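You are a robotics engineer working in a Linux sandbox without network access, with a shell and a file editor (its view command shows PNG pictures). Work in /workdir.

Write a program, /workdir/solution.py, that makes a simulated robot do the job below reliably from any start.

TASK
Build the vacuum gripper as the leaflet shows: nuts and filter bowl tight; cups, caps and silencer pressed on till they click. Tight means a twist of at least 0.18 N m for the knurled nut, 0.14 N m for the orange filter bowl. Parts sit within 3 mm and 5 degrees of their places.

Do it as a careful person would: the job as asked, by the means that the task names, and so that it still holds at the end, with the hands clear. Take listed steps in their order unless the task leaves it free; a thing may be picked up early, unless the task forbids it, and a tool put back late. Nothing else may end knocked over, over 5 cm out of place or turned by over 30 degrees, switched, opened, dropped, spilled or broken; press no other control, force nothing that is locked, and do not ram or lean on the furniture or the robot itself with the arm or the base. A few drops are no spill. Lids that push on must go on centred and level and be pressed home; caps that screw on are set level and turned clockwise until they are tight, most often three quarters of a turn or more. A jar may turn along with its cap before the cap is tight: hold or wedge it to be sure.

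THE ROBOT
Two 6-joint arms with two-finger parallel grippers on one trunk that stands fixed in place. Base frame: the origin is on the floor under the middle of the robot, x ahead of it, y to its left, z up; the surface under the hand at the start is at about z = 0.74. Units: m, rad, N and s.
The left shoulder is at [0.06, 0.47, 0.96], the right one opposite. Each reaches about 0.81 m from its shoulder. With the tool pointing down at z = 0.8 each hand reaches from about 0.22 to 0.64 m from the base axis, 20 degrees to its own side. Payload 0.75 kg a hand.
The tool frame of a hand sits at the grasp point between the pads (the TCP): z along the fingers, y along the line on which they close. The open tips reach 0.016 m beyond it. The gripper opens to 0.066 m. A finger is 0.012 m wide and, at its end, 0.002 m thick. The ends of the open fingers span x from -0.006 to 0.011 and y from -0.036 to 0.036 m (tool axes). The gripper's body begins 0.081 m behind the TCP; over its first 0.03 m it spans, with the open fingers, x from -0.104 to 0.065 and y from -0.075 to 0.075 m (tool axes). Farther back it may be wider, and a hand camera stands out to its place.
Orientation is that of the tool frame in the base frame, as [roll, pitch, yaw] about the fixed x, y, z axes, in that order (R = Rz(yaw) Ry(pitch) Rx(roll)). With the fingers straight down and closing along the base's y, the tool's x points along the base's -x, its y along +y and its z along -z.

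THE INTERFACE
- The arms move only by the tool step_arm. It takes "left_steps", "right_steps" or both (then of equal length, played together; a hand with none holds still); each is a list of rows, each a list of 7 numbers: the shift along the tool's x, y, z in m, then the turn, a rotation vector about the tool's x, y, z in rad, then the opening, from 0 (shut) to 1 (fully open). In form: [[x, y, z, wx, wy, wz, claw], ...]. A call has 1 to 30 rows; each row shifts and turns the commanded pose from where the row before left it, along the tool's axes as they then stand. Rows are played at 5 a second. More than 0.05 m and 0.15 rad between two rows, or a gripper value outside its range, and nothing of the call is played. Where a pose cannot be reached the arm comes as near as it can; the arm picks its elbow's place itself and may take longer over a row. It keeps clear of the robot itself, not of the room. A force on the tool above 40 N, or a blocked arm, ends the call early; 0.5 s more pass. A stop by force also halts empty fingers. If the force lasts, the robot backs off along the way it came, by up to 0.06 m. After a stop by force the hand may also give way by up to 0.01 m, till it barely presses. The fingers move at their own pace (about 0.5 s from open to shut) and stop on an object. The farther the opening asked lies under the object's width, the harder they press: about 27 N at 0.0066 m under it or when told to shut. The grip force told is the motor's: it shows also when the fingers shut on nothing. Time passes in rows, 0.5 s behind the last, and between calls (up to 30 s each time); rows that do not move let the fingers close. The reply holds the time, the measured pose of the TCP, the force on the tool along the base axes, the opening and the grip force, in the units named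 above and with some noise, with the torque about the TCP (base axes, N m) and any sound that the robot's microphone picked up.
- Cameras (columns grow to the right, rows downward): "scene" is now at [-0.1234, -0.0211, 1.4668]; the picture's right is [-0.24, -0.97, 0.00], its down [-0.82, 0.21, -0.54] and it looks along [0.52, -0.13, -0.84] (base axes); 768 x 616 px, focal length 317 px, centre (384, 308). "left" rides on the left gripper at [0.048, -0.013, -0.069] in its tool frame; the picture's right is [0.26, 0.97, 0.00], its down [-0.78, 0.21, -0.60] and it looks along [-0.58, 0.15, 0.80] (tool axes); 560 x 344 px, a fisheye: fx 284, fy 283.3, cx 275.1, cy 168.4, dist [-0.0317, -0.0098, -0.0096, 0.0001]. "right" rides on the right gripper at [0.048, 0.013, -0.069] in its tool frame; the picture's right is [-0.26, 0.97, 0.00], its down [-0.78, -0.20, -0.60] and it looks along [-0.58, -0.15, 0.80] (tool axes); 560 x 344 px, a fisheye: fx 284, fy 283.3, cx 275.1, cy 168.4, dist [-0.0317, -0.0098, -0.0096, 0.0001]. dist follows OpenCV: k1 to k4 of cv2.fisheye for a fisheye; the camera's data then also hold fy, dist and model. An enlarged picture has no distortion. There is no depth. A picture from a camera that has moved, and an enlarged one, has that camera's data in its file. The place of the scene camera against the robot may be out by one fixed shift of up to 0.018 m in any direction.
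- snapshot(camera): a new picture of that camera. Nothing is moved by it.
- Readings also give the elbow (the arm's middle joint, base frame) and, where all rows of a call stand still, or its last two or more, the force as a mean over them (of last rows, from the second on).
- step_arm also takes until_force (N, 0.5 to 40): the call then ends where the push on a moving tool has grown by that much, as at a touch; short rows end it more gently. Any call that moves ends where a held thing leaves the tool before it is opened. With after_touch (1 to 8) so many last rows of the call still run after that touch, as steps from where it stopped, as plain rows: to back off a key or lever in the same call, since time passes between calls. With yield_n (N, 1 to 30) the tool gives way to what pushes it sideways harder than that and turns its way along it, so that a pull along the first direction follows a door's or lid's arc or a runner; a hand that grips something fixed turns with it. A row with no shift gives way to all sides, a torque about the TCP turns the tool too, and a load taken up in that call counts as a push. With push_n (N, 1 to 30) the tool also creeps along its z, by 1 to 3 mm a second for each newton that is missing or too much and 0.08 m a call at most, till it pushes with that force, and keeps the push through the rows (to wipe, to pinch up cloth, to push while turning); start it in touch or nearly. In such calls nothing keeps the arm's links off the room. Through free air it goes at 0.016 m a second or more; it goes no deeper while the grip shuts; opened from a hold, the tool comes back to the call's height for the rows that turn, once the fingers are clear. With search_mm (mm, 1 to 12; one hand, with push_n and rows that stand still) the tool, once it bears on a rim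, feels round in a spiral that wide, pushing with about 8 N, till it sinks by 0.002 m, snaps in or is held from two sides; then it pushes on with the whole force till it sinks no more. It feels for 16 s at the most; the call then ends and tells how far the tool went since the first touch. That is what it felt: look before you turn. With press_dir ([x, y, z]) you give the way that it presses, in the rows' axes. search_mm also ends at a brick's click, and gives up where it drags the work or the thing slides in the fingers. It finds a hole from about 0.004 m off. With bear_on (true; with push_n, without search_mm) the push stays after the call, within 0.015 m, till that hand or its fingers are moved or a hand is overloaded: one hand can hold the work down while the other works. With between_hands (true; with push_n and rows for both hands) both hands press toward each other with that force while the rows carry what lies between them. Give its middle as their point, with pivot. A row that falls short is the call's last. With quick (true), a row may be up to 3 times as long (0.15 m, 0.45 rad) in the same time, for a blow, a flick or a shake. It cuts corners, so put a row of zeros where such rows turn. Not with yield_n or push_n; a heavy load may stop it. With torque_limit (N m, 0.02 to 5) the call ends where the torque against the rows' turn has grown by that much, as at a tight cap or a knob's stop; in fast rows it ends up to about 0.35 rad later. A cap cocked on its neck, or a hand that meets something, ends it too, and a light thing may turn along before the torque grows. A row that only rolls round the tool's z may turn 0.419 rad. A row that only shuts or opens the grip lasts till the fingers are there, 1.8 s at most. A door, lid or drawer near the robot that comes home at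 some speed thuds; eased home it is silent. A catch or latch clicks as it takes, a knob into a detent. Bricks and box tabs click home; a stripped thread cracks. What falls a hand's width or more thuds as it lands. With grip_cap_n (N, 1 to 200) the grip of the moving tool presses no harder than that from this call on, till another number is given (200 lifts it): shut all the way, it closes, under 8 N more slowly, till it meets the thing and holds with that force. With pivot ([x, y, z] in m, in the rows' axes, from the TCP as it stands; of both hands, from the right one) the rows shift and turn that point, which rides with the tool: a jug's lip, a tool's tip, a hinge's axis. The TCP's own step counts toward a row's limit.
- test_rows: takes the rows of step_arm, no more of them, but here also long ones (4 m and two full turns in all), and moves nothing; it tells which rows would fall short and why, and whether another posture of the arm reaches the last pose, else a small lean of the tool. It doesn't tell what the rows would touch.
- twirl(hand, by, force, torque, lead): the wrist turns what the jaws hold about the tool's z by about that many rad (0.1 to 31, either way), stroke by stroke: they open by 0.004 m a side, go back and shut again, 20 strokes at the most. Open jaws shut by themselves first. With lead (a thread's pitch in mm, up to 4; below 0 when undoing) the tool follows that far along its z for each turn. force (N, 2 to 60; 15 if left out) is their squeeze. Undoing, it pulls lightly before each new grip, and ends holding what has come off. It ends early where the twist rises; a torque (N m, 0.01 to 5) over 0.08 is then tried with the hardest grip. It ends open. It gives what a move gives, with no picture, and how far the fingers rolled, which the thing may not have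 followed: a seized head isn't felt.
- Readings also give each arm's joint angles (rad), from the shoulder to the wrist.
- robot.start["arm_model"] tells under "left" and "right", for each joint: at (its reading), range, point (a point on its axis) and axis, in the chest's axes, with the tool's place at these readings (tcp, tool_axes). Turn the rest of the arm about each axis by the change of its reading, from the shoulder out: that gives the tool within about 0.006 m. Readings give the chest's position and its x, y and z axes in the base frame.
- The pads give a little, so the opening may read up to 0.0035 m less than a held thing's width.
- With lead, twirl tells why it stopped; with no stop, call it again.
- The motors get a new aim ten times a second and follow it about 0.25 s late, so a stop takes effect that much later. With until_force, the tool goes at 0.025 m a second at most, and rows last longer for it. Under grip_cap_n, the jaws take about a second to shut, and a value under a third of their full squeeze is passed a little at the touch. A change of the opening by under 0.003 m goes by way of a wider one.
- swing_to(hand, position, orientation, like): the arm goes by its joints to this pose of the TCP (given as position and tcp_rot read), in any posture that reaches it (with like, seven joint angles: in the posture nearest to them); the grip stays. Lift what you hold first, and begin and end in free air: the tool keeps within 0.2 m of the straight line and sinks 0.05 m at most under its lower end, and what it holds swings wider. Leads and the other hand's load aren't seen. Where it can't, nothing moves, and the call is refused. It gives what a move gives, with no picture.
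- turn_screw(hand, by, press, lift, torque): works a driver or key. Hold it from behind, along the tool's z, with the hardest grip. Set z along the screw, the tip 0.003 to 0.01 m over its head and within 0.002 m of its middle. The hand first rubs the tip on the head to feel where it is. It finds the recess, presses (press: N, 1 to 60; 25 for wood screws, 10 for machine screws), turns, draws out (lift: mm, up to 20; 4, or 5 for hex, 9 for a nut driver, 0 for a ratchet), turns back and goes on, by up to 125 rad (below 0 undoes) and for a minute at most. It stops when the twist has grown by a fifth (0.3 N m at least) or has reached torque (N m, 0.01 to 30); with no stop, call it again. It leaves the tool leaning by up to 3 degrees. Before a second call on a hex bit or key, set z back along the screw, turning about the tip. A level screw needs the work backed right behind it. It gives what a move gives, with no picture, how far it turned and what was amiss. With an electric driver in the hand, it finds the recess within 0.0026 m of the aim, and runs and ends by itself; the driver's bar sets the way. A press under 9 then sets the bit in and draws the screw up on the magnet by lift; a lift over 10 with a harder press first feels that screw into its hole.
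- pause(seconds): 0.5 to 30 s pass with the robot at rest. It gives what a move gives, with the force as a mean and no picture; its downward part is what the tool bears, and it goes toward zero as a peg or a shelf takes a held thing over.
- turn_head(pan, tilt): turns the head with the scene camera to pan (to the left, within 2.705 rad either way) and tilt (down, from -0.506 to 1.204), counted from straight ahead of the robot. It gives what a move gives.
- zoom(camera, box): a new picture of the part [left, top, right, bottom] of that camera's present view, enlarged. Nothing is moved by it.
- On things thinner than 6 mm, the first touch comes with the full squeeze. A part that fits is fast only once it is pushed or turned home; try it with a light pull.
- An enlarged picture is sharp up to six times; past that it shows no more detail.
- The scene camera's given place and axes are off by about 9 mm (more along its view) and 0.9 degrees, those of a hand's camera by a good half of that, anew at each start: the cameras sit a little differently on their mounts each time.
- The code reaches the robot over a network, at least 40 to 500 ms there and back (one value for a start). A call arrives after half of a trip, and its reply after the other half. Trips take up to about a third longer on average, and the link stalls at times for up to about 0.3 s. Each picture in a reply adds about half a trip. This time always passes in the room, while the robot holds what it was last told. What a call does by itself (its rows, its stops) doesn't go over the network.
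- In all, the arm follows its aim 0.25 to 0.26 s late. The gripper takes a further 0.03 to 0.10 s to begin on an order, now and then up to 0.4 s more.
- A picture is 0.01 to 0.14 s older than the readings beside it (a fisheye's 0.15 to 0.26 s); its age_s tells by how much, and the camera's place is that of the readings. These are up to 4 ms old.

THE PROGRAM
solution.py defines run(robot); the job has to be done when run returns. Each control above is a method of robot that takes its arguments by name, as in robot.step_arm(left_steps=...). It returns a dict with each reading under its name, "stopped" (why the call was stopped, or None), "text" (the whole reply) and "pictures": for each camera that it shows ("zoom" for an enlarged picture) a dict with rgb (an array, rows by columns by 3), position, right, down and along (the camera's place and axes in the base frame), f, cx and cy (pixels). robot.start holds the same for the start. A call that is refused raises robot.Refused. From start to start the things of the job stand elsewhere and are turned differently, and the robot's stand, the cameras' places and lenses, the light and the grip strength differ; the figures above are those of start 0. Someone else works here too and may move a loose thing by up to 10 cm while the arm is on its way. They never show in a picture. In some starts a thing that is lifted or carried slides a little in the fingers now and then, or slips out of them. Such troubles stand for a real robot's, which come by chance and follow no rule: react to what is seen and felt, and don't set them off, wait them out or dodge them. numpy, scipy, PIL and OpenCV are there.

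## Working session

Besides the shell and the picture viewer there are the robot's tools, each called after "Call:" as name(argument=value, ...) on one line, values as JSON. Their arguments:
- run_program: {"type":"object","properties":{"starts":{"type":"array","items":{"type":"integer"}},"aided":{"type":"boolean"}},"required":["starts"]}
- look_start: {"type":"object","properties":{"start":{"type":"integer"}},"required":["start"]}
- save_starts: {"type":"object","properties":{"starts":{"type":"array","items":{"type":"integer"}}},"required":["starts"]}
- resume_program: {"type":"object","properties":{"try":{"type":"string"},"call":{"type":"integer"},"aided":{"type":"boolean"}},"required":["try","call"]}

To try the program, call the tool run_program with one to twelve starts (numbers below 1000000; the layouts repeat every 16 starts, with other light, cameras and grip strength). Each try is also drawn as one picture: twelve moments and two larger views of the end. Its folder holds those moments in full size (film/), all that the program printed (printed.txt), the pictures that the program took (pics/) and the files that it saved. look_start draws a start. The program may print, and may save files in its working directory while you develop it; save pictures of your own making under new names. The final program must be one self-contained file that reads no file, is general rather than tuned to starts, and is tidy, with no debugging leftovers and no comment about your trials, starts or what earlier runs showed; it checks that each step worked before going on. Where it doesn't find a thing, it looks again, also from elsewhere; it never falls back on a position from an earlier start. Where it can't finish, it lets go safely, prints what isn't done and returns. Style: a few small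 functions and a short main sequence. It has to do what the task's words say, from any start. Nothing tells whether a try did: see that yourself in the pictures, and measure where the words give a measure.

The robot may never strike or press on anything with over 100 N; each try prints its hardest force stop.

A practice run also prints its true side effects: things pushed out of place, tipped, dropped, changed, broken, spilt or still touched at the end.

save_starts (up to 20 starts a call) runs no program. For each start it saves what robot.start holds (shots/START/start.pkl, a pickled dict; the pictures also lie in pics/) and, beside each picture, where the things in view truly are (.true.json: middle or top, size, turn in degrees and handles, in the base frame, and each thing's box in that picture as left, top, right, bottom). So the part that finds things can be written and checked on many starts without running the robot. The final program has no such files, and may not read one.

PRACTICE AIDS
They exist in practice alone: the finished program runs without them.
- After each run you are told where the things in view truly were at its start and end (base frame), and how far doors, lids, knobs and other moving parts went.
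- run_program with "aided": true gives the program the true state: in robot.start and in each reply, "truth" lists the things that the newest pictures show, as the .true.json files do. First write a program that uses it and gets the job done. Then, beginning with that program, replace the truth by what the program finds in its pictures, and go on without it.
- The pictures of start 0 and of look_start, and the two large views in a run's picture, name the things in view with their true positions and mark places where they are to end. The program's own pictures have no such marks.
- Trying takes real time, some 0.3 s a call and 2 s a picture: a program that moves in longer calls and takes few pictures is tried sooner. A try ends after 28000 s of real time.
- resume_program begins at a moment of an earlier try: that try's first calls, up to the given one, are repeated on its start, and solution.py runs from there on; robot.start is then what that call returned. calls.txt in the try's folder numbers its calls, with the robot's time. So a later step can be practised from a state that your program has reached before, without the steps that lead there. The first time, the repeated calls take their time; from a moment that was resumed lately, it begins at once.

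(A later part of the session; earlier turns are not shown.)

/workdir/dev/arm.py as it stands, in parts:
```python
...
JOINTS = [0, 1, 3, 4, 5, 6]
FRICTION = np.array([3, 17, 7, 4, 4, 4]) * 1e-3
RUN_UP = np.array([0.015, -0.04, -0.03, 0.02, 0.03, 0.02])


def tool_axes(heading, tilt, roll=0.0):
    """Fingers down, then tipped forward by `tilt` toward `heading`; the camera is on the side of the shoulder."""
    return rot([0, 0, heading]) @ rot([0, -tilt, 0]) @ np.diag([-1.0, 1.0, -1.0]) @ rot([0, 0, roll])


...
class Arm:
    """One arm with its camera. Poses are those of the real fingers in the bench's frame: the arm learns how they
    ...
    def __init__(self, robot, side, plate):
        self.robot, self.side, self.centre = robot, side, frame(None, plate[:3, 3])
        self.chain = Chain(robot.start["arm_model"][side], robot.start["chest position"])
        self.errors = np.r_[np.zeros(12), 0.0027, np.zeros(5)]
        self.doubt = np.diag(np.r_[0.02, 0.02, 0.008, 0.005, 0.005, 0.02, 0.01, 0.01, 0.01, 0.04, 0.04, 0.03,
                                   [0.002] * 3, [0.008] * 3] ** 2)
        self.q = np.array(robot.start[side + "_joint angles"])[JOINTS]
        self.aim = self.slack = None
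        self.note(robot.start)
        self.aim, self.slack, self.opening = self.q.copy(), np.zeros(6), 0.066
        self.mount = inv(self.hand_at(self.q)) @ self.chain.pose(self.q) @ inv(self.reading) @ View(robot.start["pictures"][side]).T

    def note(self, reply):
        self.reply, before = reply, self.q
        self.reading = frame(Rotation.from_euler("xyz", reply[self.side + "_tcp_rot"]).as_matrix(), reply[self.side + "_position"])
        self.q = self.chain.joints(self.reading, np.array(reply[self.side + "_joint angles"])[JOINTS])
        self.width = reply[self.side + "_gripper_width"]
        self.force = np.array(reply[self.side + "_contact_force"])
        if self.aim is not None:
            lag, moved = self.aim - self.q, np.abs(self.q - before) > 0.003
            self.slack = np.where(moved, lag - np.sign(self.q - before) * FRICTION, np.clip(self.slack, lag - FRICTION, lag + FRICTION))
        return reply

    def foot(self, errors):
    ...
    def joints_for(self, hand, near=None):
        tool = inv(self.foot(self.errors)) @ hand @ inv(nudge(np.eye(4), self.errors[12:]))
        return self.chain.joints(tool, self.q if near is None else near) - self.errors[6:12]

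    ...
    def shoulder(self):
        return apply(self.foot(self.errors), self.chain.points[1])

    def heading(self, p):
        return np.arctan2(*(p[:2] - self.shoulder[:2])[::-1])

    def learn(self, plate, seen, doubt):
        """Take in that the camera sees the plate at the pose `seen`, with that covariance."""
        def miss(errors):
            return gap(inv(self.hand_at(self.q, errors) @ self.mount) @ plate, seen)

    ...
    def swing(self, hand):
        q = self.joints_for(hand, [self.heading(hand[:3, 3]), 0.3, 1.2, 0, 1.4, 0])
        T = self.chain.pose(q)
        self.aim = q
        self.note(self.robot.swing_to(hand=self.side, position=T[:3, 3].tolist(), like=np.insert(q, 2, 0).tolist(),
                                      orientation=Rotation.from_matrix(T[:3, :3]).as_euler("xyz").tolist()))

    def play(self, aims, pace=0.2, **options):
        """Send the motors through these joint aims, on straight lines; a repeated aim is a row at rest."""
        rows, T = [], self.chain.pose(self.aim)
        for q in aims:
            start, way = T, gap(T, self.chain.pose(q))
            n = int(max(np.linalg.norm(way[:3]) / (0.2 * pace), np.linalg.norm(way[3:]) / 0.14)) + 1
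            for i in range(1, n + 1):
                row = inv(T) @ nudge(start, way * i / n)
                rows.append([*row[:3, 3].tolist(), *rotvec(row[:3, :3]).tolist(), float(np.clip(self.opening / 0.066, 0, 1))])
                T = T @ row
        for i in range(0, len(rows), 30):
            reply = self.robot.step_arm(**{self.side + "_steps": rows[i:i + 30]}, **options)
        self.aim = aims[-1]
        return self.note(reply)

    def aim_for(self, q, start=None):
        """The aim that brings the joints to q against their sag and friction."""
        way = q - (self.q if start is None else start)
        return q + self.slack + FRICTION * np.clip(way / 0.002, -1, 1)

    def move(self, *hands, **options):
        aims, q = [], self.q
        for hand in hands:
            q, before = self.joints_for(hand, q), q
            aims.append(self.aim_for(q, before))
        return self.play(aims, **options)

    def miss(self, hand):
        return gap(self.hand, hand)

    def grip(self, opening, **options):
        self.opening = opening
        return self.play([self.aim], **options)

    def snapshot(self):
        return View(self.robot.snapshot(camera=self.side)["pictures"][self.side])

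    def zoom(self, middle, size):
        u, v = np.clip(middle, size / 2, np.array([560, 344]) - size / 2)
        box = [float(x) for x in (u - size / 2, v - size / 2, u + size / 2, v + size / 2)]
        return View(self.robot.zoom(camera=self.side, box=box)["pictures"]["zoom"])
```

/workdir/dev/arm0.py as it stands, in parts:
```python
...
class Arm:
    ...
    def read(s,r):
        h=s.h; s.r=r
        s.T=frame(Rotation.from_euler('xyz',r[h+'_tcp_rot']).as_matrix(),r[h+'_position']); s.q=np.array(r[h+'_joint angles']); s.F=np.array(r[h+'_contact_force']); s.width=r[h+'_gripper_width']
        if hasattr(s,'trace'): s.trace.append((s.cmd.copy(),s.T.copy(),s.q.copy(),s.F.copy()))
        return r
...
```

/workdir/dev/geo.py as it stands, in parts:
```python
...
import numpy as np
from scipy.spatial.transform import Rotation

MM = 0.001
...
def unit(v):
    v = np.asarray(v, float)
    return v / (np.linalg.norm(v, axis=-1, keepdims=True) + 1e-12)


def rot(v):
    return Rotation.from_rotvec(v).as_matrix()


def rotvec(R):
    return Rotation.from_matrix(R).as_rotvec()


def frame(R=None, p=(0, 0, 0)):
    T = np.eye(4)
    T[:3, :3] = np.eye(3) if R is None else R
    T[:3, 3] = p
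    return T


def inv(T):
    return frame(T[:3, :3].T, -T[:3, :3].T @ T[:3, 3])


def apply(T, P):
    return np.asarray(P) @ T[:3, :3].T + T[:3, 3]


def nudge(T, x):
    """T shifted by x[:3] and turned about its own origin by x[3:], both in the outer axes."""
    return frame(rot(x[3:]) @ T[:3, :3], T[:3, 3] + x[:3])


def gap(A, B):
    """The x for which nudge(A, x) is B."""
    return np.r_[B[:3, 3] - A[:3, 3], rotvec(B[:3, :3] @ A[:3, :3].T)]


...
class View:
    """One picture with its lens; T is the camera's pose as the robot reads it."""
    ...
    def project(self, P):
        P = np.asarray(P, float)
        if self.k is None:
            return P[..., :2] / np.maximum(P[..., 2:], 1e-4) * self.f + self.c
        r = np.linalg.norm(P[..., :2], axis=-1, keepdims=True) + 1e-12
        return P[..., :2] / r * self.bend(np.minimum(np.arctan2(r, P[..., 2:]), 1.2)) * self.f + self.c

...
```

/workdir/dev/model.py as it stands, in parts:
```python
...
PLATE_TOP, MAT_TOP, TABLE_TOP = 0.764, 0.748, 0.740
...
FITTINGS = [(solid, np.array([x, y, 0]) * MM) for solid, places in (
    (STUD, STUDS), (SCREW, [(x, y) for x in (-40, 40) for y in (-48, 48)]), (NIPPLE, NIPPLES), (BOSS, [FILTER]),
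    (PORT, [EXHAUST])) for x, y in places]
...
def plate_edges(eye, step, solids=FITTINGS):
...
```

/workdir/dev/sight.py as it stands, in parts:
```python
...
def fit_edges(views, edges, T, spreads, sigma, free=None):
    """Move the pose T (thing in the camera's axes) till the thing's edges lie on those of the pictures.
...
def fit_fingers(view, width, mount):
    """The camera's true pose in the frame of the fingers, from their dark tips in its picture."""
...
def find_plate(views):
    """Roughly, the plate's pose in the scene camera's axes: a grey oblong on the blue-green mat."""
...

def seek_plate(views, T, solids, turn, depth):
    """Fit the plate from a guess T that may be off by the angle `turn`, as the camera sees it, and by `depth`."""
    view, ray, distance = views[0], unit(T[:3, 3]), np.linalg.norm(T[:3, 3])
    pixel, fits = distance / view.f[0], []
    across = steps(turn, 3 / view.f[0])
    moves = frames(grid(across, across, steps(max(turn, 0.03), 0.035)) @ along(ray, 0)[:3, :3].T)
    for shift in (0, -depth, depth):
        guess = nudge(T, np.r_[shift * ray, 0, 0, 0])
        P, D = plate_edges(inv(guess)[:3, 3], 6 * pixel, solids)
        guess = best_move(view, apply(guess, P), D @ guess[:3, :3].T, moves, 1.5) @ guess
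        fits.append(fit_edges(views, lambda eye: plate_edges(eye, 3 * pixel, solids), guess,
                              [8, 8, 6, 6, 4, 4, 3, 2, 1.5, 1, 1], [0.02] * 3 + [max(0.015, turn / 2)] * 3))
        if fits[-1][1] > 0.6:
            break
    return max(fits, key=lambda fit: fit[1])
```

```bash
cd /workdir; cat >> dev/model.py <<'E'


def finger_blocks(width):
    """Each finger as two convex blocks: their corners in the hand's frame."""
    tip = [(x, y, 16.3) for x in (-4.9, 4.9) for y in (-0.3, 1.4)] + [(x, y, -45) for x in (-26, 17) for y in (5.7, 29)]
    root = [(x, y, z) for x, z in ((-24, -40), (14, -24), (27, -30), (33, -45), (33, -80), (-30, -80)) for y in (5.5, 29)]
    return [(np.array(block) * MM + [0, width / 2, 0]) * [1, side, 1] for block in (tip, root) for side in (1, -1)]


def past_fingers(P, eye, width, margin):
    """Which points (in the hand's frame) the eye sees past the fingers."""
    free = np.ones(len(P), bool)
    for block in finger_blocks(width):
        planes = ConvexHull(block).equations
        start, slope = planes[:, :3] @ eye + planes[:, 3] - margin, (P - eye) @ planes[:, :3].T
        with np.errstate(divide="ignore", invalid="ignore"):
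            crossing = -start / slope
        free &= np.where(slope < 0, crossing, 0).max(1) > np.where(slope >= 0, crossing, 1).min(1).clip(max=1)
    return free
E
sed -i 's/^from scipy.spatial.transform import Rotation/from scipy.spatial import ConvexHull\nfrom scipy.spatial.transform import Rotation/' dev/geo.py
python3 - <<'E'
s=open('/workdir/dev/sight.py').read()
s=s.replace("def seek_plate(views, T, solids, turn, depth):","def seek_plate(views, T, solids, turn, depth, free=None):").replace("[0.02] * 3 + [max(0.015, turn / 2)] * 3))","[0.02] * 3 + [max(0.015, turn / 2)] * 3, free))")
open('/workdir/dev/sight.py','w').write(s)
s=open('/workdir/dev/arm.py').read()
s+='''
    def sees(self, P):
        """Which points, in the camera's axes, are not behind the fingers."""
        return past_fingers(apply(self.mount, P), self.mount[:3, 3], self.width, 0.3 * MM)

    def reaches(self, hand, most=0.585):
        return np.linalg.norm(apply(hand, [0, 0, -0.2]) - self.shoulder) < most

    def viewpoint(self, p, R, distance):
        """The hand's pose, with the axes R, from which the camera sees p just beyond the fingertips."""
        return frame(R, p - R @ apply(self.mount, distance * unit([0, -0.24, 1])))
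'''
open('/workdir/dev/arm.py','w').write(s)
E
cat > dev/base.py <<'E'
from arm import *
import pickle,time
LOG=open('log.txt','w')
def log(*a): print(*a,file=LOG,flush=True)
np.set_printoptions(precision=2,suppress=True,linewidth=170)
class Bench: pass
def scene_zoom(robot,middle,w=128):
    h=w*616/768; u,v=middle
    return View(robot.zoom(camera='scene',box=[float(x) for x in (u-w/2,v-h/2,u+w/2,v+h/2)])['pictures']['zoom'])
def park_pose(arm):
    s=np.sign(arm.shoulder[1]); return frame(tool_axes(0.4*s,0),[0.30,0.58*s,1.02])
def setup(robot):
    b=Bench(); b.robot=robot; b.solids=list(FITTINGS)
    b.arms=[Arm(robot,h,frame(None,[0.5,0,0.76])) for h in ('left','right')]
    for a in b.arms:
        a.swing(park_pose(a)); a.grip(0.04); a.mount,sh=fit_fingers(a.zoom((275,172),330),a.width,a.mount); log('fingers',sh,a.mount[:3,3]*1000); a.opening=0.066
    robot.turn_head(pan=0,tilt=0.9)
    b.scene=v=View(robot.snapshot(camera='scene')['pictures']['scene'])
    T=find_plate([v]); z=scene_zoom(robot,v.project(T[:3,3])); T,sh,_=seek_plate([z],T,FITTINGS,0.015,0.025)
    W=z.T@T; b.plate=frame(rot([0,0,np.arctan2(W[1,0],W[0,0])]),[*W[:2,3],PLATE_TOP]); b.eye=b.plate@inv(T); log('plate',sh,W[:3,3])
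    return b
def look_at_plate(b,a,rough=False):
    v=a.snapshot(); T=inv(a.eye)@b.plate
    if rough: S,sh,C=seek_plate([v],T,b.solids,rough,0.015,a.sees)
    else: S,sh,C=fit_edges([v],lambda e:plate_edges(e,0.0015,b.solids),T,[5,4,3,2,1.5,1,1],[.005]*3+[.03]*3,a.sees)
    x=gap(a.hand,b.plate@inv(S)@inv(a.mount)); log(' plate view',round(sh,2),x[:3]*1000,np.degrees(x[3:]),'sd',np.sqrt(np.diag(C))[:3]*1000)
    if sh>0.5: a.learn(b.plate,S,C)
    return v,S,sh
def calibrate(b,a):
    p=b.plate[:3,3]
    for i,(turn,tilt,roll,dist) in enumerate(((0,0.5,0,0.21),(0.6,0.7,0.5,0.19),(-0.6,0.7,-0.5,0.19),(0,0.2,0.9,0.18),(0,0.2,-0.9,0.18),(0,0.8,0,0.17))):
        for more in np.arange(0,0.6,0.05):
            H=a.viewpoint(p,tool_axes(a.heading(p)+turn,tilt+more,roll),dist)
            if a.reaches(H): break
        if i==0: a.swing(H)
        a.move(H,H); look_at_plate(b,a,(0.15,0.06,0.05,0.03,0.03,0.03)[i])
    log('cal',a.errors*1000)
E
cat > solution.py <<'E'
import sys; sys.path.insert(0,'/workdir/dev')
from base import *
def run(robot):
    b=setup(robot); D={'close':[],'settle':[],'plate':b.plate}; rng=np.random.default_rng(0)
    truth=robot.start['truth']; truth=truth['things'] if isinstance(truth,dict) else truth
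    for a in b.arms:
        calibrate(b,a)
        for i in range(8):
            p=apply(b.plate,[rng.uniform(-.08,.08),rng.uniform(-.05,.05),0.075]); turn=rng.uniform(-.4,.4)
            for tilt in np.arange(0,1,0.05):
                H=frame(tool_axes(a.heading(p)+turn,tilt),p)
                if a.reaches(H): break
            top=nudge(H,[0,0,0.03,0,0,0]); mid=nudge(H,[0,0,0.012,0,0,0]); q=a.joints_for(top)
            a.play([a.aim_for(q-RUN_UP*[1,0,1,1,1,1]),a.aim_for(q,q-RUN_UP*[1,-1,1,1,1,1])]); out=[a.miss(top)[:3]*1000]
            a.move(mid); out.append(a.miss(mid)[:3]*1000)
            for k in range(4):
                a.move(H); out.append(a.miss(H)[:3]*1000)
            log('settle',round(tilt,2),*[o.round(1) for o in out],np.degrees(a.miss(H)[3:]).round(1))
            if i%2==0: look_at_plate(b,a)
        done=set()
        for t in sorted(truth,key=lambda t:np.linalg.norm(np.array(t['centre'])-a.shoulder)):
            p=np.array(t['centre'])
            if t['name'] in done or np.linalg.norm((p-a.shoulder)[:2])>0.56 or t['tilt']>1: continue
            done.add(t['name']); p=p+(b.plate[:3,3]-[0.49,-0.07,0.764])*0
            for tilt,dist in ((-0.3,0.13),(0.2,0.13),(0.65,0.14)):
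                H=a.viewpoint(p,tool_axes(a.heading(p),tilt),dist)
                if not a.reaches(H): continue
                a.move(nudge(a.hand,[0,0,0.03,0,0,0]),nudge(H,[0,0,0.03,0,0,0]),H,H); v=a.snapshot(); z=a.zoom(v.project(apply(inv(a.eye),p)),150)
                D['close'].append((t,a.eye,v,z,a.mount))
        a.move(nudge(a.hand,[0,0,0.1,0,0,0])); a.swing(park_pose(a))
    for c in D['close']: c[2].smooth={}; c[3].smooth={}
    pickle.dump(D,open('D.pkl','wb'))
E
```

```text
(no output)
```

Call:
run_program(starts=[12,6], aided=true)

```text
start 12: the program ran to its end; ended at 213 s after 219 calls; force stops 7, the hardest at 58 N; side effects: shirt tub was pushed out of place; picture: runs/010_start12/film.png
truly, at the start (base frame, m): blue spacer middle [0.592, -0.152, 0.756], turned 124.0 degrees; blue spacer middle [0.313, 0.161, 0.756], turned 95.0 degrees; blue spacer middle [0.356, -0.112, 0.756], turned 79.0 degrees; blue spacer middle [0.326, 0.28, 0.756], turned 164.0 degrees; filter cartridge middle [0.475, 0.278, 0.761], turned -18.0 degrees; knurled nut middle [0.308, 0.213, 0.754], turned 45.0 degrees; suction cup middle [0.398, -0.397, 0.761], turned -132.0 degrees; knurled nut middle [0.61, 0.203, 0.748], turned -107.0 degrees; suction cup middle [0.523, -0.269, 0.761], turned 109.0 degrees; knurled nut middle [0.48, 0.143, 0.754], turned -59.0 degrees; suction cup middle [0.52, 0.089, 0.761], turned 10.0 degrees; knurled nut middle [0.47, 0.319, 0.754], turned 150.0 degrees; suction cup middle [0.411, -0.326, 0.761], turned -132.0 degrees; red blanking cap middle [0.374, -0.161, 0.756], turned 63.0 degrees; orange filter bowl middle [0.349, -0.001, 0.764], turned -68.0 degrees; bronze silencer middle [0.356,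 -0.307, 0.766], turned -54.0 degrees
truly, at the end (base frame, m): blue spacer middle [0.589, -0.147, 0.756], turned 124.0 degrees; blue spacer middle [0.309, 0.165, 0.756], turned 100.0 degrees; blue spacer middle [0.353, -0.108, 0.756], turned 79.0 degrees; blue spacer middle [0.322, 0.284, 0.756], turned 164.0 degrees; filter cartridge middle [0.471, 0.282, 0.761], turned -18.0 degrees; knurled nut middle [0.304, 0.217, 0.754], turned 45.0 degrees; suction cup middle [0.396, -0.393, 0.761], turned -132.0 degrees; knurled nut middle [0.609, 0.204, 0.748], turned -111.0 degrees; suction cup middle [0.521, -0.264, 0.761], turned 110.0 degrees; knurled nut middle [0.477, 0.147, 0.754], turned -59.0 degrees; suction cup middle [0.516, 0.094, 0.761], turned 10.0 degrees; knurled nut middle [0.466, 0.323, 0.754], turned 150.0 degrees; suction cup middle [0.409, -0.322, 0.761], turned -132.0 degrees; red blanking cap middle [0.609, -0.219, 0.748], turned -60.0 degrees; red blanking cap middle [0.371, -0.157, 0.756], turned 64.0 degrees; orange filter bowl middle [0.343, 0.005, 0.764], turned -67.0 degrees

start 6: the program ran to its end; ended at 242 s after 205 calls; force stops 9, the hardest at 48 N; side effects: none; picture: runs/010_start6/film.png
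truly, at the start (base frame, m): blue spacer middle [0.558, 0.31, 0.756], turned 39.0 degrees; blue spacer middle [0.398, 0.192, 0.756], turned -45.0 degrees; blue spacer middle [0.583, 0.237, 0.756], turned 1.0 degrees; blue spacer middle [0.474, 0.305, 0.756], turned 143.0 degrees; filter cartridge middle [0.568, 0.275, 0.761], turned -72.0 degrees; knurled nut middle [0.525, 0.251, 0.754], turned 37.0 degrees; suction cup middle [0.528, -0.254, 0.761], turned 178.0 degrees; knurled nut middle [0.333, -0.06, 0.754], turned 22.0 degrees; suction cup middle [0.616, -0.338, 0.754], turned 115.0 degrees; knurled nut middle [0.355, 0.036, 0.754], turned -179.0 degrees; suction cup middle [0.427, -0.368, 0.761], turned 24.0 degrees; knurled nut middle [0.342, 0.178, 0.754], turned 73.0 degrees; suction cup middle [0.375, -0.213, 0.761], turned 101.0 degrees; red blanking cap middle [0.543, -0.356, 0.756], turned -144.0 degrees; red blanking cap middle [0.291, -0.063, 0.756], turned -85.0 degrees; orange filter bowl middle [0.324, 0.091, 0.764], turned 8.0 degrees
truly, at the end (base frame, m): blue spacer middle [0.558, 0.31, 0.756], turned 39.0 degrees; blue spacer middle [0.398, 0.192, 0.756], turned -45.0 degrees; blue spacer middle [0.583, 0.237, 0.756], turned 1.0 degrees; blue spacer middle [0.474, 0.306, 0.756], turned 149.0 degrees; filter cartridge middle [0.568, 0.275, 0.761], turned -72.0 degrees; knurled nut middle [0.524, 0.251, 0.754], turned 37.0 degrees; suction cup middle [0.528, -0.254, 0.761], turned 178.0 degrees; knurled nut middle [0.333, -0.06, 0.754], turned 22.0 degrees; suction cup middle [0.616, -0.338, 0.754], turned 115.0 degrees; knurled nut middle [0.355, 0.036, 0.754], turned -178.0 degrees; suction cup middle [0.427, -0.368, 0.761], turned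 24.0 degrees; knurled nut middle [0.342, 0.178, 0.754], turned 73.0 degrees; suction cup middle [0.375, -0.213, 0.761], turned 101.0 degrees; red blanking cap middle [0.543, -0.356, 0.756], turned -143.0 degrees; red blanking cap middle [0.291, -0.063, 0.756], turned -85.0 degrees; orange filter bowl middle [0.324, 0.091, 0.764], turned 8.0 degrees
```

```bash
cd /workdir; cat runs/010_start12/log.txt; head -24 runs/010_start6/log.txt
```

```text
fingers 1.0 [ 48.63 -11.49 -70.8 ]
fingers 0.98277664 [ 42.06  11.52 -66.69]
plate 0.85043657 [ 0.51 -0.07  0.78]
 plate view 0.84 [23.41 -1.55 -2.17] [-0.96  1.5   3.43] sd [0.09 0.13 0.33]
 plate view 0.82 [-0.06  0.29 -1.1 ] [-0.06  0.05  0.16] sd [0.11 0.11 0.31]
 plate view 0.82 [-0.51 -0.28 -0.29] [ 0.04  0.26 -0.3 ] sd [0.1  0.13 0.31]
 plate view 0.79 [ 1.26 -0.19  0.54] [ 0.06 -0.03  0.11] sd [0.08 0.09 0.22]
 plate view 0.83 [-0.11  0.72  0.11] [ 0.14  0.09 -0.02] sd [0.08 0.1  0.21]
 plate view 0.82 [-0.21 -0.65  0.01] [ 0.01 -0.03 -0.04] sd [0.09 0.09 0.26]
cal [23.43 -2.21 -3.11  1.31 -1.79 14.47 -5.58 -0.31 -3.37 17.87  6.61 34.1   3.83 -0.23 -0.52 -0.46  3.55 -2.56]
settle 0.65 [ 2.6 -0.2 12. ] [2.5 1.  1.7] [ 1.   1.8 -3.1] [ 2.1 -0.4  5.3] [-0.3 -0.7  1.1] [-1.1  1.  -5.4] [0.  0.3 0.1]
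 plate view 0.85 [ 0.11  0.33 -0.65] [-0.24  0.03  0.02] sd [0.23 0.21 0.3 ]
settle 0.4 [ 2.   2.6 -0.8] [ 5.3 -0.7 25.5] [-1.4 -2.2  2.6] [-0.8  1.8 -4. ] [ 1.4  0.6 -1.2] [ 3.1 -4.  21.3] [-1.5 -1.5  0.1]
settle 0.75 [3.  0.9 1.8] [ 0.8 -5.6 28.1] [-0.6  0.6 -2. ] [ 1.2 -0.8  2.5] [1.9 0.  1.3] [0.5 0.1 0.5] [-0.1  0.1  0.1]
 plate view 0.86 [-0.53  0.01  0.25] [-0.05 -0.05 -0.09] sd [0.39 0.22 0.29]
settle 0.95 [ 31.6 -53.   86.3] [ 27.2 -27.9  24.5] [ 41.  -52.2  58.9] [ 66.9 -81.8  54.1] [ 103.1 -139.6   57.1] [ 162.9 -329.6   76.7] [ -8.2  -6.7 -29.1]
settle 0.7 [  68.9 -587.4  -26. ] [ -91.4 -453.6   -0. ] [  75.3 -515.2 -184.6] [ -68.2 -479.2 -358.5] [ -77.6 -485.4 -353.8] [ -22.3 -543.2 -382.8] [ 5.6  1.  51.1]
 plate view 0.73 [ 3.74 -5.64  5.29] [ 0.37 -0.19 -0.15] sd [0.5  1.74 3.03]
settle 0.5 [  59.8 -430.2 -365.2] [  24.4 -181.8 -349.1] [ -55.4  -99.4 -248.8] [ -55.4 -100.6 -245.3] [-121.  -354.1   29.3] [-136.8 -394.    65.2] [ 9.4 -2.5 10.1]
settle 0.45 [-169.2 -429.6  108.9] [-174.8 -433.5   91.5] [-184.9 -432.1   78.9] [-171.7 -461.2   81.2] [ -81.5 -491.4   61.3] [ -10.3 -396.5  -44.7] [   4.1 -101.7  -72.2]
 plate view 0.79 [ 3.48 -2.77  1.48] [ 0.41 -0.05 -0.44] sd [0.88 0.96 1.68]
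settle 0.4 [-119.1 -454.7 -364. ] [ -25.3 -481.6 -366.3] [ -40.5 -500.7 -376. ] [ -40.2 -500.6 -376.4] [-290.8 -702.  -134.7] [-278.8 -695.3  -91.6] [-121.1   12.1  105.7]
 plate view 0.76 [26.25 -3.98 -2.47] [-2.49 -1.51  3.62] sd [0.1  0.14 0.36]
 plate view 0.74 [-0.65 -1.91 -1.82] [-0.83  0.62  0.13] sd [0.11 0.14 0.39]
 plate view 0.77 [-0.26 -0.18 -0.49] [ 0.23  0.17 -0.26] sd [0.12 0.13 0.32]
 plate view 1.0 [ 0.24 -5.25 -0.74] [1.87 0.44 0.03] sd [13.18 10.29 11.24]
 plate view 0.0 [ 0.73  1.85 -2.54] [-2.86 -0.74 -1.36] sd [20. 20. 20.]
 plate view 0.76 [1.08 1.23 1.81] [ 0.6  -0.57 -0.21] sd [0.09 0.1  0.23]
cal [ 19.47  -2.31  -5.06  -3.6    2.69  22.65   3.48   0.86  -8.34 -57.61   8.23   2.27   3.     0.65  -0.15  -0.62   9.59  -0.07]
settle 0.0 [45.8 25.1 60.9] [50.7 28.5 39.9] [50.8 28.7 27.6] [50.8 28.7 27.7] [50.7 28.5 27.7] [50.9 28.5 27.8] [-33.   24.8  15.4]
 plate view 0.76 [ 0.23 -0.62 -1.09] [-0.22  0.05  0.27] sd [0.1  0.09 0.25]
settle 0.0 [ 97.9 -32.9  61.9] [104.5 -39.8  43.3] [104.3 -39.9  31.2] [104.1 -39.   31.2] [111.7 -39.1  13.7] [116.7 -44.3   4.6] [-29.3  29.1  -8.1]
settle 0.0 [ 97.8 -11.8  31.4] [ 97.7 -12.1  13. ] [ 99.  -13.2  -3.9] [314.1   8.1   0.6] [314.3   8.4   0.7] [314.7   9.3   1. ] [-30.5  10.  -18.2]
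 plate view 0.73 [2.78 3.   3.8 ] [-0.53  0.37 -0.23] sd [1.04 1.51 3.44]
settle 0.0 [328.1   6.5  29.7] [328.1  11.6  12. ] [327.9  11.7  -0.1] [327.6  14.2   0.5] [327.4  15.3   0.5] [326.8  17.   -0.7] [-29.4   7.  -11.5]
settle 0.2 [363.4  60.1  28.2] [364.   62.4   7.5] [365.8  64.7  -2.6] [364.1  62.1  -0.8] [363.1  61.7  -0.9] [363.1  61.7  -0.8] [-18.9  -6.   11. ]
 plate view 0.72 [1.06 4.44 4.24] [-0.54  0.69 -0.58] sd [1.05 1.57 3.44]
settle 0.15 [330.5  81.3  28.9] [330.5  81.3  10.8] [329.2  84.2  -0.8] [328.4  85.8  -1.3] [327.8  88.7  -1.2] [330.7  97.6  -1.7] [-19.5  -2.  -12.7]
settle 0.0 [308.2  59.9  28.3] [302.9  62.4   7.3] [303.6  63.2  -1.6] [303.1  62.9  -0.3] [303.1  62.8  -0.3] [303.9  58.8  -1.1] [-26.7   3.6  -5.7]
 plate view 0.71 [ 0.32 -0.35  4.95] [-0.    0.75  0.05] sd [0.69 1.15 2.53]
settle 0.0 [292.1  12.4  28.8] [289.9  12.7  10.8] [288.6  12.8  -0.9] [285.6  22.2  -1.6] [284.5  23.2  -1.4] [284.6  27.5  -2.1] [-27.2   4.2   2.2]
fingers 1.0 [ 39.66  -6.04 -66.01]
fingers 0.96342963 [ 45.33   8.68 -68.15]
plate 0.8387623 [ 0.49 -0.07  0.78]
 plate view 0.82 [ 7.5   4.56 -5.12] [ 1.74  0.62 -0.51] sd [0.11 0.13 0.42]
 plate view 0.77 [ 0.94 -0.54  0.4 ] [-0.17  0.12 -0.  ] sd [0.1  0.11 0.28]
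 plate view 0.76 [-0.13  0.06 -0.5 ] [ 0.14 -0.03  0.01] sd [0.1  0.14 0.38]
 plate view 0.81 [-0.07 -0.51  0.31] [-0.09 -0.   -0.03] sd [0.08 0.09 0.21]
 plate view 0.84 [-0.51  0.31 -0.09] [-0.07 -0.04  0.02] sd [0.08 0.1  0.22]
 plate view 0.81 [-2.63 -0.84 -1.39] [ 0.08 -0.01 -0.16] sd [0.09 0.11 0.27]
cal [  8.26  -3.16  -2.43  -3.23   1.79  -0.62   0.08  -1.86   6.92 -17.75  25.48  -1.01   3.34  -0.3   -0.11   3.62   3.48   0.07]
settle 0.65 [-18.1 -21.3  21.2] [ 1.4  1.2 -1.4] [-1.1 -0.1  0.3] [0.8 0.2 2.6] [-0.1  0.5 -1.8] [0.5 0.2 0.1] [-0.   0.2  0.3]
 plate view 0.85 [1.58 0.56 0.9 ] [-0.16 -0.11  0.01] sd [0.23 0.24 0.32]
settle 0.4 [ 2.   3.1 -1.1] [ 5.8 -0.9 20.9] [ 1.7 -1.4  3.6] [ 0.1  0.6 -1. ] [-0.9 -0.3  2.3] [ 0.7 -0.1  0.2] [ 0.  -0.4  0.1]
settle 0.7 [-0.9 -0.6  1.1] [-1.2 -1.6 -3.4] [ 0.4 -0.5  3.7] [-0.3  0.7  0.3] [ 0.5 -0.9  0.5] [0.6 2.4 7.3] [-0.2 -0.3  0.5]
 plate view 0.83 [0.34 0.51 0.25] [ 0.06 -0.    0.16] sd [0.37 0.26 0.4 ]
settle 0.95 [ 14.2 -48.6  86.3] [ 15.5 -51.7  69.1] [ 17.4 -55.6  57.4] [ 29.1 -60.2  52.5] [  83.1 -114.7   48. ] [ 100.  -130.8   33.1] [  5.7   1.9 -20.8]
settle 0.7 [  24.  -121.9   56.5] [  29.  -114.2   23.8] [  26.3 -115.2    7.6] [  25.4 -119.5    2. ] [  58.7 -155.8  -28.1] [  71.8 -172.2  -21.4] [50.9 33.7 14.3]
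 plate view 0.72 [0.73 1.47 2.42] [ 0.2  -0.12 -0.  ] sd [3.17 2.34 3.24]
settle 0.45 [163.2 -68.1  16.6] [168.1 -79.7  19.8] [169.5 -81.4   9.4] [172.2 -83.1   9.4] [174.5 -84.4  11.2] [ 234.4 -114.3  -34.1] [85.  35.3  6.6]
settle 0.45 [ 190.6 -134.3   -4.1] [ 259.7 -218.  -158.9] [ 257.5 -222.7 -179.9] [ 261.8 -228.7 -178.2] [ 295.  -212.   -59.4] [ 295.1 -212.1  -59.4] [ 69.8 -36.3 -32.1]
 plate view 0.68 [5.74 1.92 5.31] [ 0.51  0.77 -0.28] sd [1.4  0.92 3.66]
settle 0.35 [ 318.5 -184.6  -30. ] [  29.3 -389.8 -122.1] [ -17.8 -274.3   57.1] [ -22.2 -270.2   59.1] [  20.5 -302.7  -16.6] [ 197.7 -435.2   40.4] [-25.5  13.6  38.6]
 plate view 0.7 [11.56 -6.38 -2.11] [ 0.95  3.28 -2.03] sd [0.12 0.16 0.47]
 plate view 0.72 [-0.21  0.3  -0.06] [ 0.52 -0.32  0.25] sd [0.11 0.14 0.38]
```

```bash
cd /workdir; sed -n 50,62p runs/010_start6/calls.txt | cut -c1-400; ls runs/010_start6; cat runs/010_start6/printed.txt | head
```

```text
50 63.4 s step_arm
51 64.3 s step_arm
52 65.3 s step_arm
53 66.9 s step_arm
54 67.8 s step_arm
55 68.1 s snapshot
56 69.2 s step_arm
57 70.3 s step_arm
58 71.3 s step_arm
59 72.3 s step_arm
60 73.2 s step_arm
61 75.0 s step_arm
62 75.9 s step_arm
D.pkl
calls.txt
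film
film.png
log.txt
pics
printed.txt
solution.py
```

```bash
cd /workdir; python3 - <<'E'
s=open('dev/arm.py').read()
s=s.replace('''FRICTION = np.array([3, 17, 7, 4, 4, 4]) * 1e-3
RUN_UP = np.array([0.015, -0.04, -0.03, 0.02, 0.03, 0.02])
''','''RUN_UP = np.array([0.012, 0.05, 0.03, 0.02, 0.03, 0.02])


class Trouble(Exception):
    """A step did not go as it should."""
''')
s=s.replace('''        self.aim = self.slack = None
        self.note(robot.start)
        self.aim, self.slack, self.opening = self.q.copy(), np.zeros(6), 0.066
''','''        self.note(robot.start)
        self.aim, self.lag, self.opening = self.q, np.zeros(6), 0.066
''')
s=s.replace("self.reply, before = reply, self.q","self.reply = reply")
i=s.index("        if self.aim is not None:"); j=s.index("        return reply\n")
s=s[:i]+s[j:]
i=s.index("    def aim_for("); j=s.index("    def miss(")
s=s[:i]+'''    def move(self, *hands, **options):
        aims, q = [], self.q
        for hand in hands:
            if not self.reaches(hand, 0.597):
                raise Trouble("a pose is out of reach")
            q = self.joints_for(hand, q)
            aims.append(q + self.lag)
        self.play(aims, **options)
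        if not options.keys() & {"until_force", "push_n"} and (self.reply["stopped"] or np.linalg.norm(self.miss(hands[-1])[:3]) > 0.05):
            raise Trouble("the arm was held up")

    def settle(self, hand, onward, within=0.0008):
        """Come to rest at this pose with every joint already running the way it has to for the move `onward`, so
        that friction drags on each of them the same way each time, and the lag found can be allowed for."""
        q = self.joints_for(hand)
        way = np.where(self.joints_for(nudge(hand, np.r_[onward, 0, 0, 0]), q) >= q, 1, -1)
        for _ in range(4):
            self.play([q + self.lag - way * RUN_UP, q + self.lag], pace=0.1)
            self.lag = np.clip(self.aim - self.q, -0.08, 0.08)
            self.trace.append(self.miss(hand))
            if np.linalg.norm(self.miss(hand)[:3]) < within:
                break

'''+s[j:]
s=s.replace("        self.chain = Chain","        self.trace = []\n        self.chain = Chain")
s=s.replace("        self.aim = aims[-1]\n        return self.note(reply)","        self.aim = aims[-1]\n        return self.note(reply)")
open('dev/arm.py','w').write(s)
s=open('dev/base.py').read()
s=s.replace("class Bench: pass",'''class Spy:
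    def __init__(s,robot): s.robot=robot; s.start=robot.start; s.Refused=robot.Refused; s.n=0; s.loud=False; s.truth=None
    def __getattr__(s,name):
        def call(**kw):
            r=getattr(s.robot,name)(**kw); s.n+=1
            if r.get('truth'): s.truth=r['truth']
            lines=[l for l in r['text'].split('\\n') if l.strip() and not any(l.startswith(k) for k in ('left_','right_','clock','chest','head pan'))]
            if name not in ('snapshot','zoom') and (s.loud or r.get('stopped') or 'ound' in r['text'] or 'short' in r['text']): log('   #',s.n,name,{k:v for k,v in kw.items() if 'steps' not in k},r.get('stopped'),'|',' '.join(lines)[:500])
            return r
        return call
class Bench: pass''')
open('dev/base.py','w').write(s)
E
cat > solution.py <<'E'
import sys; sys.path.insert(0,'/workdir/dev')
from base import *
def run(robot):
    robot=Spy(robot); b=setup(robot); D={'close':[],'settle':[],'plate':b.plate}; rng=np.random.default_rng(0)
    truth=robot.start['truth']; truth=truth['things'] if isinstance(truth,dict) else truth
    for a in b.arms:
        calibrate(b,a); log(a.reply['text'])
        n=0
        while n<6:
            p=apply(b.plate,[rng.uniform(-.08,.08),rng.uniform(-.05,.05),0.10]); turn=rng.uniform(-.4,.4)
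            for tilt in np.arange(0,0.75,0.05):
                H=frame(tool_axes(a.heading(p)+turn,tilt),p)
                if a.reaches(H): break
            else: continue
            n+=1; top=nudge(H,[0,0,0.012,0,0,0]); a.move(top); a.trace=[]; a.settle(top,[0,0,-0.012],0.0); a.move(H,pace=0.02)
            log('settle',round(tilt,2),*[(o[:3]*1000).round(1) for o in a.trace],'->',(a.miss(H)[:3]*1000).round(1),np.degrees(a.miss(H)[3:]).round(1),'lag',(a.lag*1000).round())
            if n%2==0: look_at_plate(b,a)
        if a.side=='left':
            robot.loud=True
            p=apply(b.plate,[-0.2,-0.05,0.05]); top=frame(tool_axes(a.heading(p),0.3),p); a.opening=0.0; a.move(nudge(top,[0,0,0.06,0,0,0]),top)
            for name,kw in (('until',dict(until_force=6)),('push',dict(push_n=10,press_dir=list(top[:3,:3].T@-UP))),('search',dict(push_n=15,search_mm=3,press_dir=list(top[:3,:3].T@-UP))),('plain',{})):
                a.swing(top); a.settle(top,[0,0,-0.01]); lag=a.lag.copy(); H=nudge(top,[0,0,-0.046,0,0,0]); a.move(H); F0=a.force
                if name in ('until','plain'): a.move(nudge(top,[0,0,-0.07,0,0,0]),pace=0.02,**kw)
                else: a.play([a.aim]*6,**kw)
                log(name,'F0',F0,'F',a.force,'at',a.miss(top)[:3]*1000,'q',(a.aim-a.q)*1000); a.play([a.aim]*4); log(' rest',a.force,a.miss(top)[:3]*1000)
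                q=a.joints_for(top); way=np.where(a.joints_for(nudge(top,[0,0,-0.01,0,0,0]),q)>=q,1,-1); a.play([q+lag,q+lag-way*RUN_UP,q+lag],pace=0.1); log(' back',-a.miss(top)[:3]*1000,-np.degrees(a.miss(top)[3:]))
            robot.loud=False; a.opening=0.066; a.swing(nudge(top,[0,0,0.1,0,0,0]))
        done=set()
        for t in sorted(truth,key=lambda t:np.linalg.norm(np.array(t['centre'])-a.shoulder)):
            p=np.array(t['centre'])
            if t['name'] in done or np.linalg.norm((p-a.shoulder)[:2])>0.56 or t['tilt']>1: continue
            done.add(t['name']); p=p+[0.018,0,0]
            for tilt,dist in ((-0.3,0.15),(0.2,0.15),(0.55,0.17)):
                H=a.viewpoint(p,tool_axes(a.heading(p),tilt),dist)
                if not a.reaches(nudge(H,[0,0,0.03,0,0,0])): continue
                a.move(nudge(H,[0,0,0.03,0,0,0]),H,H); v=a.snapshot(); z=a.zoom(v.project(apply(inv(a.eye),p)),130)
                D['close'].append((t,a.eye,v,z,a.mount))
        a.swing(nudge(a.hand,[0,0,0.1,0,0,0])); a.swing(park_pose(a))
    for c in D['close']: c[2].smooth={}; c[3].smooth={}
    pickle.dump(D,open('D.pkl','wb'))
E
```

```text
(no output)
```

Call:
run_program(starts=[12], aided=true)

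```text
start 12: the program crashed; ended at 0 s after 0 calls; force stops 0; side effects: none; picture: runs/011_start12/film.png
truly, at the start (base frame, m): blue spacer middle [0.592, -0.152, 0.756], turned 124.0 degrees; blue spacer middle [0.313, 0.161, 0.756], turned 95.0 degrees; blue spacer middle [0.356, -0.112, 0.756], turned 79.0 degrees; blue spacer middle [0.326, 0.28, 0.756], turned 164.0 degrees; filter cartridge middle [0.475, 0.278, 0.761], turned -18.0 degrees; knurled nut middle [0.308, 0.213, 0.754], turned 45.0 degrees; suction cup middle [0.398, -0.397, 0.761], turned -132.0 degrees; knurled nut middle [0.61, 0.203, 0.748], turned -107.0 degrees; suction cup middle [0.523, -0.269, 0.761], turned 109.0 degrees; knurled nut middle [0.48, 0.143, 0.754], turned -59.0 degrees; suction cup middle [0.52, 0.089, 0.761], turned 10.0 degrees; knurled nut middle [0.47, 0.319, 0.754], turned 150.0 degrees; suction cup middle [0.411, -0.326, 0.761], turned -132.0 degrees; red blanking cap middle [0.374, -0.161, 0.756], turned 63.0 degrees; orange filter bowl middle [0.349, -0.001, 0.764], turned -68.0 degrees; bronze silencer middle [0.356, -0.307, 0.766], turned -54.0 degrees
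truly, at the end (base frame, m): blue spacer middle [0.592, -0.152, 0.756], turned 124.0 degrees; blue spacer middle [0.313, 0.161, 0.756], turned 95.0 degrees; blue spacer middle [0.356, -0.112, 0.756], turned 79.0 degrees; blue spacer middle [0.326, 0.28, 0.756], turned 164.0 degrees; filter cartridge middle [0.475, 0.278, 0.761], turned -18.0 degrees; knurled nut middle [0.308, 0.213, 0.754], turned 45.0 degrees; suction cup middle [0.398, -0.397, 0.761], turned -132.0 degrees; knurled nut middle [0.61, 0.203, 0.748], turned -107.0 degrees; suction cup middle [0.523, -0.269, 0.761], turned 109.0 degrees; knurled nut middle [0.48, 0.143, 0.754], turned -59.0 degrees; suction cup middle [0.52, 0.089, 0.761], turned 10.0 degrees; knurled nut middle [0.47, 0.319, 0.754], turned 150.0 degrees; suction cup middle [0.411, -0.326, 0.761], turned -132.0 degrees; red blanking cap middle [0.374, -0.161, 0.756], turned 63.0 degrees; orange filter bowl middle [0.349, -0.001, 0.764], turned -68.0 degrees; bronze silencer middle [0.356, -0.307, 0.766], turned -54.0 degrees
Traceback (most recent call last):
  File "solution.py", line 2, in <module>
    from base import *
  File "/workdir/dev/base.py", line 1, in <module>
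    from arm import *
  File "/workdir/dev/arm.py", line 160
    self.doubt += np.diag(np.r_[3e-4, 3e-4, 1e-4, 0, 0, 1e-3, [4e-4] * 3, [1.5e-3] * 3, np.zeros(6)] ** 2)
                                                                                                          ^
IndentationError: unindent does not match any outer indentation level
```

```bash
cd /workdir; cat runs/011_start12/log.txt | cut -c1-420
```

```text
cat: runs/011_start12/log.txt: No such file or directory
```

```bash
cd /workdir; cat > dev/arm.py <<'E'
from sight import *

# ---------------------------------------------------------------- the arms

JOINTS = [0, 1, 3, 4, 5, 6]
RUN_UP = np.array([0.012, 0.05, 0.03, 0.02, 0.03, 0.02])


class Trouble(Exception):
    """A step did not go as it should."""


def tool_axes(heading, tilt, roll=0.0):
    """Fingers down, then tipped forward by `tilt` toward `heading`; the camera is on the side of the shoulder."""
    return rot([0, 0, heading]) @ rot([0, -tilt, 0]) @ np.diag([-1.0, 1.0, -1.0]) @ rot([0, 0, roll])


class Chain:
    """An arm's joints as the robot describes them."""

    def __init__(self, model, chest):
        self.at, self.range = np.array(model["at"])[JOINTS], np.array(model["range"])[JOINTS]
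        self.points, self.axes = np.array(model["point"])[JOINTS] + chest, unit(np.array(model["axis"])[JOINTS])
        self.tool = frame(Rotation.from_matrix(np.transpose(model["tool_axes"])).as_matrix(), np.add(model["tcp"], chest))

    def pose(self, q, slopes=False):
        T, points, axes = np.eye(4), [], []
        for R, p, axis in zip(rot(self.axes * (q - self.at)[:, None]), self.points, self.axes):
            points.append(apply(T, p))
            axes.append(T[:3, :3] @ axis)
            T = T @ frame(R, p - R @ p)
        T = T @ self.tool
        return (T, np.hstack([np.cross(axes, T[:3, 3] - points), axes]).T) if slopes else T

    def joints(self, T, q):
        q = np.array(q, float)
        for _ in range(40):
            now, J = self.pose(q, True)
            miss = gap(now, T)
            if np.abs(miss).max() < 1e-6:
                break
            q += np.clip(np.linalg.solve(J.T @ J + 1e-6 * np.eye(6), J.T @ miss), -0.3, 0.3)
            q[2] = max(q[2], 0.3)
        return q


class Arm:
    """One arm with its camera. Poses are those of the real fingers in the bench's frame: the arm learns how they
    differ from its readings (a shift of its foot, an offset in each joint, a shift of the hand) from the plate."""

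    def __init__(self, robot, side, plate):
        self.robot, self.side, self.centre = robot, side, frame(None, plate[:3, 3])
        self.trace = []
        self.chain = Chain(robot.start["arm_model"][side], robot.start["chest position"])
        self.errors = np.r_[np.zeros(12), 0.0027, np.zeros(5)]
        self.doubt = np.diag(np.r_[0.02, 0.02, 0.008, 0.005, 0.005, 0.02, 0.01, 0.01, 0.01, 0.04, 0.04, 0.03,
                                   [0.002] * 3, [0.008] * 3] ** 2)
        self.note(robot.start)
        self.aim, self.lag, self.opening = self.q, np.zeros(6), 0.066
        self.mount = inv(self.hand) @ View(robot.start["pictures"][side]).T

    def note(self, reply):
        self.reply = reply
        reading = frame(Rotation.from_euler("xyz", reply[self.side + "_tcp_rot"]).as_matrix(), reply[self.side + "_position"])
        self.q = self.chain.joints(reading, np.array(reply[self.side + "_joint angles"])[JOINTS])
        self.width = reply[self.side + "_gripper_width"]
        self.force = np.array(reply[self.side + "_contact_force"])

    def foot(self, errors):
        return nudge(self.centre, errors[:6]) @ inv(self.centre)

    def hand_at(self, q, errors=None):
        errors = self.errors if errors is None else errors
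        return self.foot(errors) @ self.chain.pose(q + errors[6:12]) @ nudge(np.eye(4), errors[12:])

    def joints_for(self, hand, near=None):
        tool = inv(self.foot(self.errors)) @ hand @ inv(nudge(np.eye(4), self.errors[12:]))
        return self.chain.joints(tool, self.q if near is None else near) - self.errors[6:12]

    @property
    def hand(self):
        return self.hand_at(self.q)

    @property
    def eye(self):
        return self.hand @ self.mount

    @property
    def shoulder(self):
        return apply(self.foot(self.errors), self.chain.points[1])

    def heading(self, p):
        return np.arctan2(*(p[:2] - self.shoulder[:2])[::-1])

    def reaches(self, hand, most=0.585):
        return np.linalg.norm(apply(hand, [0, 0, -0.2]) - self.shoulder) < most

    def miss(self, hand):
        return gap(self.hand, hand)

    def learn(self, plate, seen, doubt):
        """Take in that the camera sees the plate at the pose `seen`, with that covariance."""
        def surprise(errors):
            return gap(inv(self.hand_at(self.q, errors) @ self.mount) @ plate, seen)

        self.doubt += np.diag(np.r_[3e-4, 3e-4, 1e-4, 0, 0, 1e-3, [4e-4] * 3, [1.5e-3] * 3, np.zeros(6)] ** 2)
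        noise = doubt + np.diag(np.r_[[1.5e-4] * 3, [1.5e-3] * 3] ** 2)
        errors = self.errors
        for _ in range(3):
            left = surprise(errors)
            J = np.column_stack([left - surprise(errors + e) for e in 1e-5 * np.eye(18)]) / 1e-5
            gain = self.doubt @ J.T @ np.linalg.inv(J @ self.doubt @ J.T + noise)
            errors = self.errors + gain @ (left + J @ (errors - self.errors))
        self.errors, self.doubt = errors, self.doubt - gain @ J @ self.doubt

    def swing(self, hand):
        self.aim = self.joints_for(hand, [self.heading(hand[:3, 3]), 0.3, 1.2, 0, 1.4, 0]) + self.lag
        T = self.chain.pose(self.aim)
        self.note(self.robot.swing_to(hand=self.side, position=T[:3, 3].tolist(), like=np.insert(self.aim, 2, 0).tolist(),
                                      orientation=Rotation.from_matrix(T[:3, :3]).as_euler("xyz").tolist()))

    def play(self, aims, pace=0.2, **options):
        """Send the motors through these joint aims, on straight lines; a repeated aim is a row at rest."""
        rows, T = [], self.chain.pose(self.aim)
        for q in aims:
            start, way = T, gap(T, self.chain.pose(q))
            n = int(max(np.linalg.norm(way[:3]) / (0.2 * pace), np.linalg.norm(way[3:]) / 0.14)) + 1
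            for i in range(1, n + 1):
                row = inv(T) @ nudge(start, way * i / n)
                rows.append([*row[:3, 3].tolist(), *rotvec(row[:3, :3]).tolist(), float(np.clip(self.opening / 0.066, 0, 1))])
                T = T @ row
        for i in range(0, len(rows), 30):
            self.note(self.robot.step_arm(**{self.side + "_steps": rows[i:i + 30]}, **options))
        self.aim = aims[-1]

    def move(self, *hands, **options):
        aims, q = [], self.q
        for hand in hands:
            if not self.reaches(hand, 0.597):
                raise Trouble("a pose is out of reach")
            q = self.joints_for(hand, q)
            aims.append(q + self.lag)
        self.play(aims, **options)
        if not options.keys() & {"until_force", "push_n"} and (self.reply["stopped"] or np.linalg.norm(self.miss(hands[-1])[:3]) > 0.05):
            raise Trouble("the arm was held up")

    def settle(self, hand, onward, within=0.0008):
        """Come to rest at this pose with every joint already running the way it has to for the move `onward`, so
        that friction drags on each of them the same way each time, and the lag found can be allowed for."""
        q = self.joints_for(hand)
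        way = np.where(self.joints_for(nudge(hand, np.r_[onward, 0, 0, 0]), q) >= q, 1, -1)
        for _ in range(4):
            self.play([q + self.lag - way * RUN_UP, q + self.lag], pace=0.1)
            self.lag = np.clip(self.aim - self.q, -0.08, 0.08)
            self.trace.append(self.miss(hand))
            if np.linalg.norm(self.miss(hand)[:3]) < within:
                break

    def grip(self, opening, **options):
        self.opening = opening
        self.play([self.aim], **options)

    def snapshot(self):
        return View(self.robot.snapshot(camera=self.side)["pictures"][self.side])

    def zoom(self, middle, size):
        u, v = np.clip(middle, size / 2, np.array([560, 344]) - size / 2)
        box = [float(x) for x in (u - size / 2, v - size / 2, u + size / 2, v + size / 2)]
        return View(self.robot.zoom(camera=self.side, box=box)["pictures"]["zoom"])

    def sees(self, P):
        """Which points, in the camera's axes, are not behind the fingers."""
        return past_fingers(apply(self.mount, P), self.mount[:3, 3], self.width, 0.3 * MM)

    def viewpoint(self, p, R, distance):
        """The hand's pose, with the axes R, from which the camera sees p just beyond the fingertips."""
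        return frame(R, p - R @ apply(self.mount, distance * unit([0, -0.24, 1])))
E
cat > chk.sh <<'E'
cd /tmp && python3 -c "
import runpy; runpy.run_path('/workdir/solution.py'); print('ok')"
E
sh chk.sh
```

```text
ok
```

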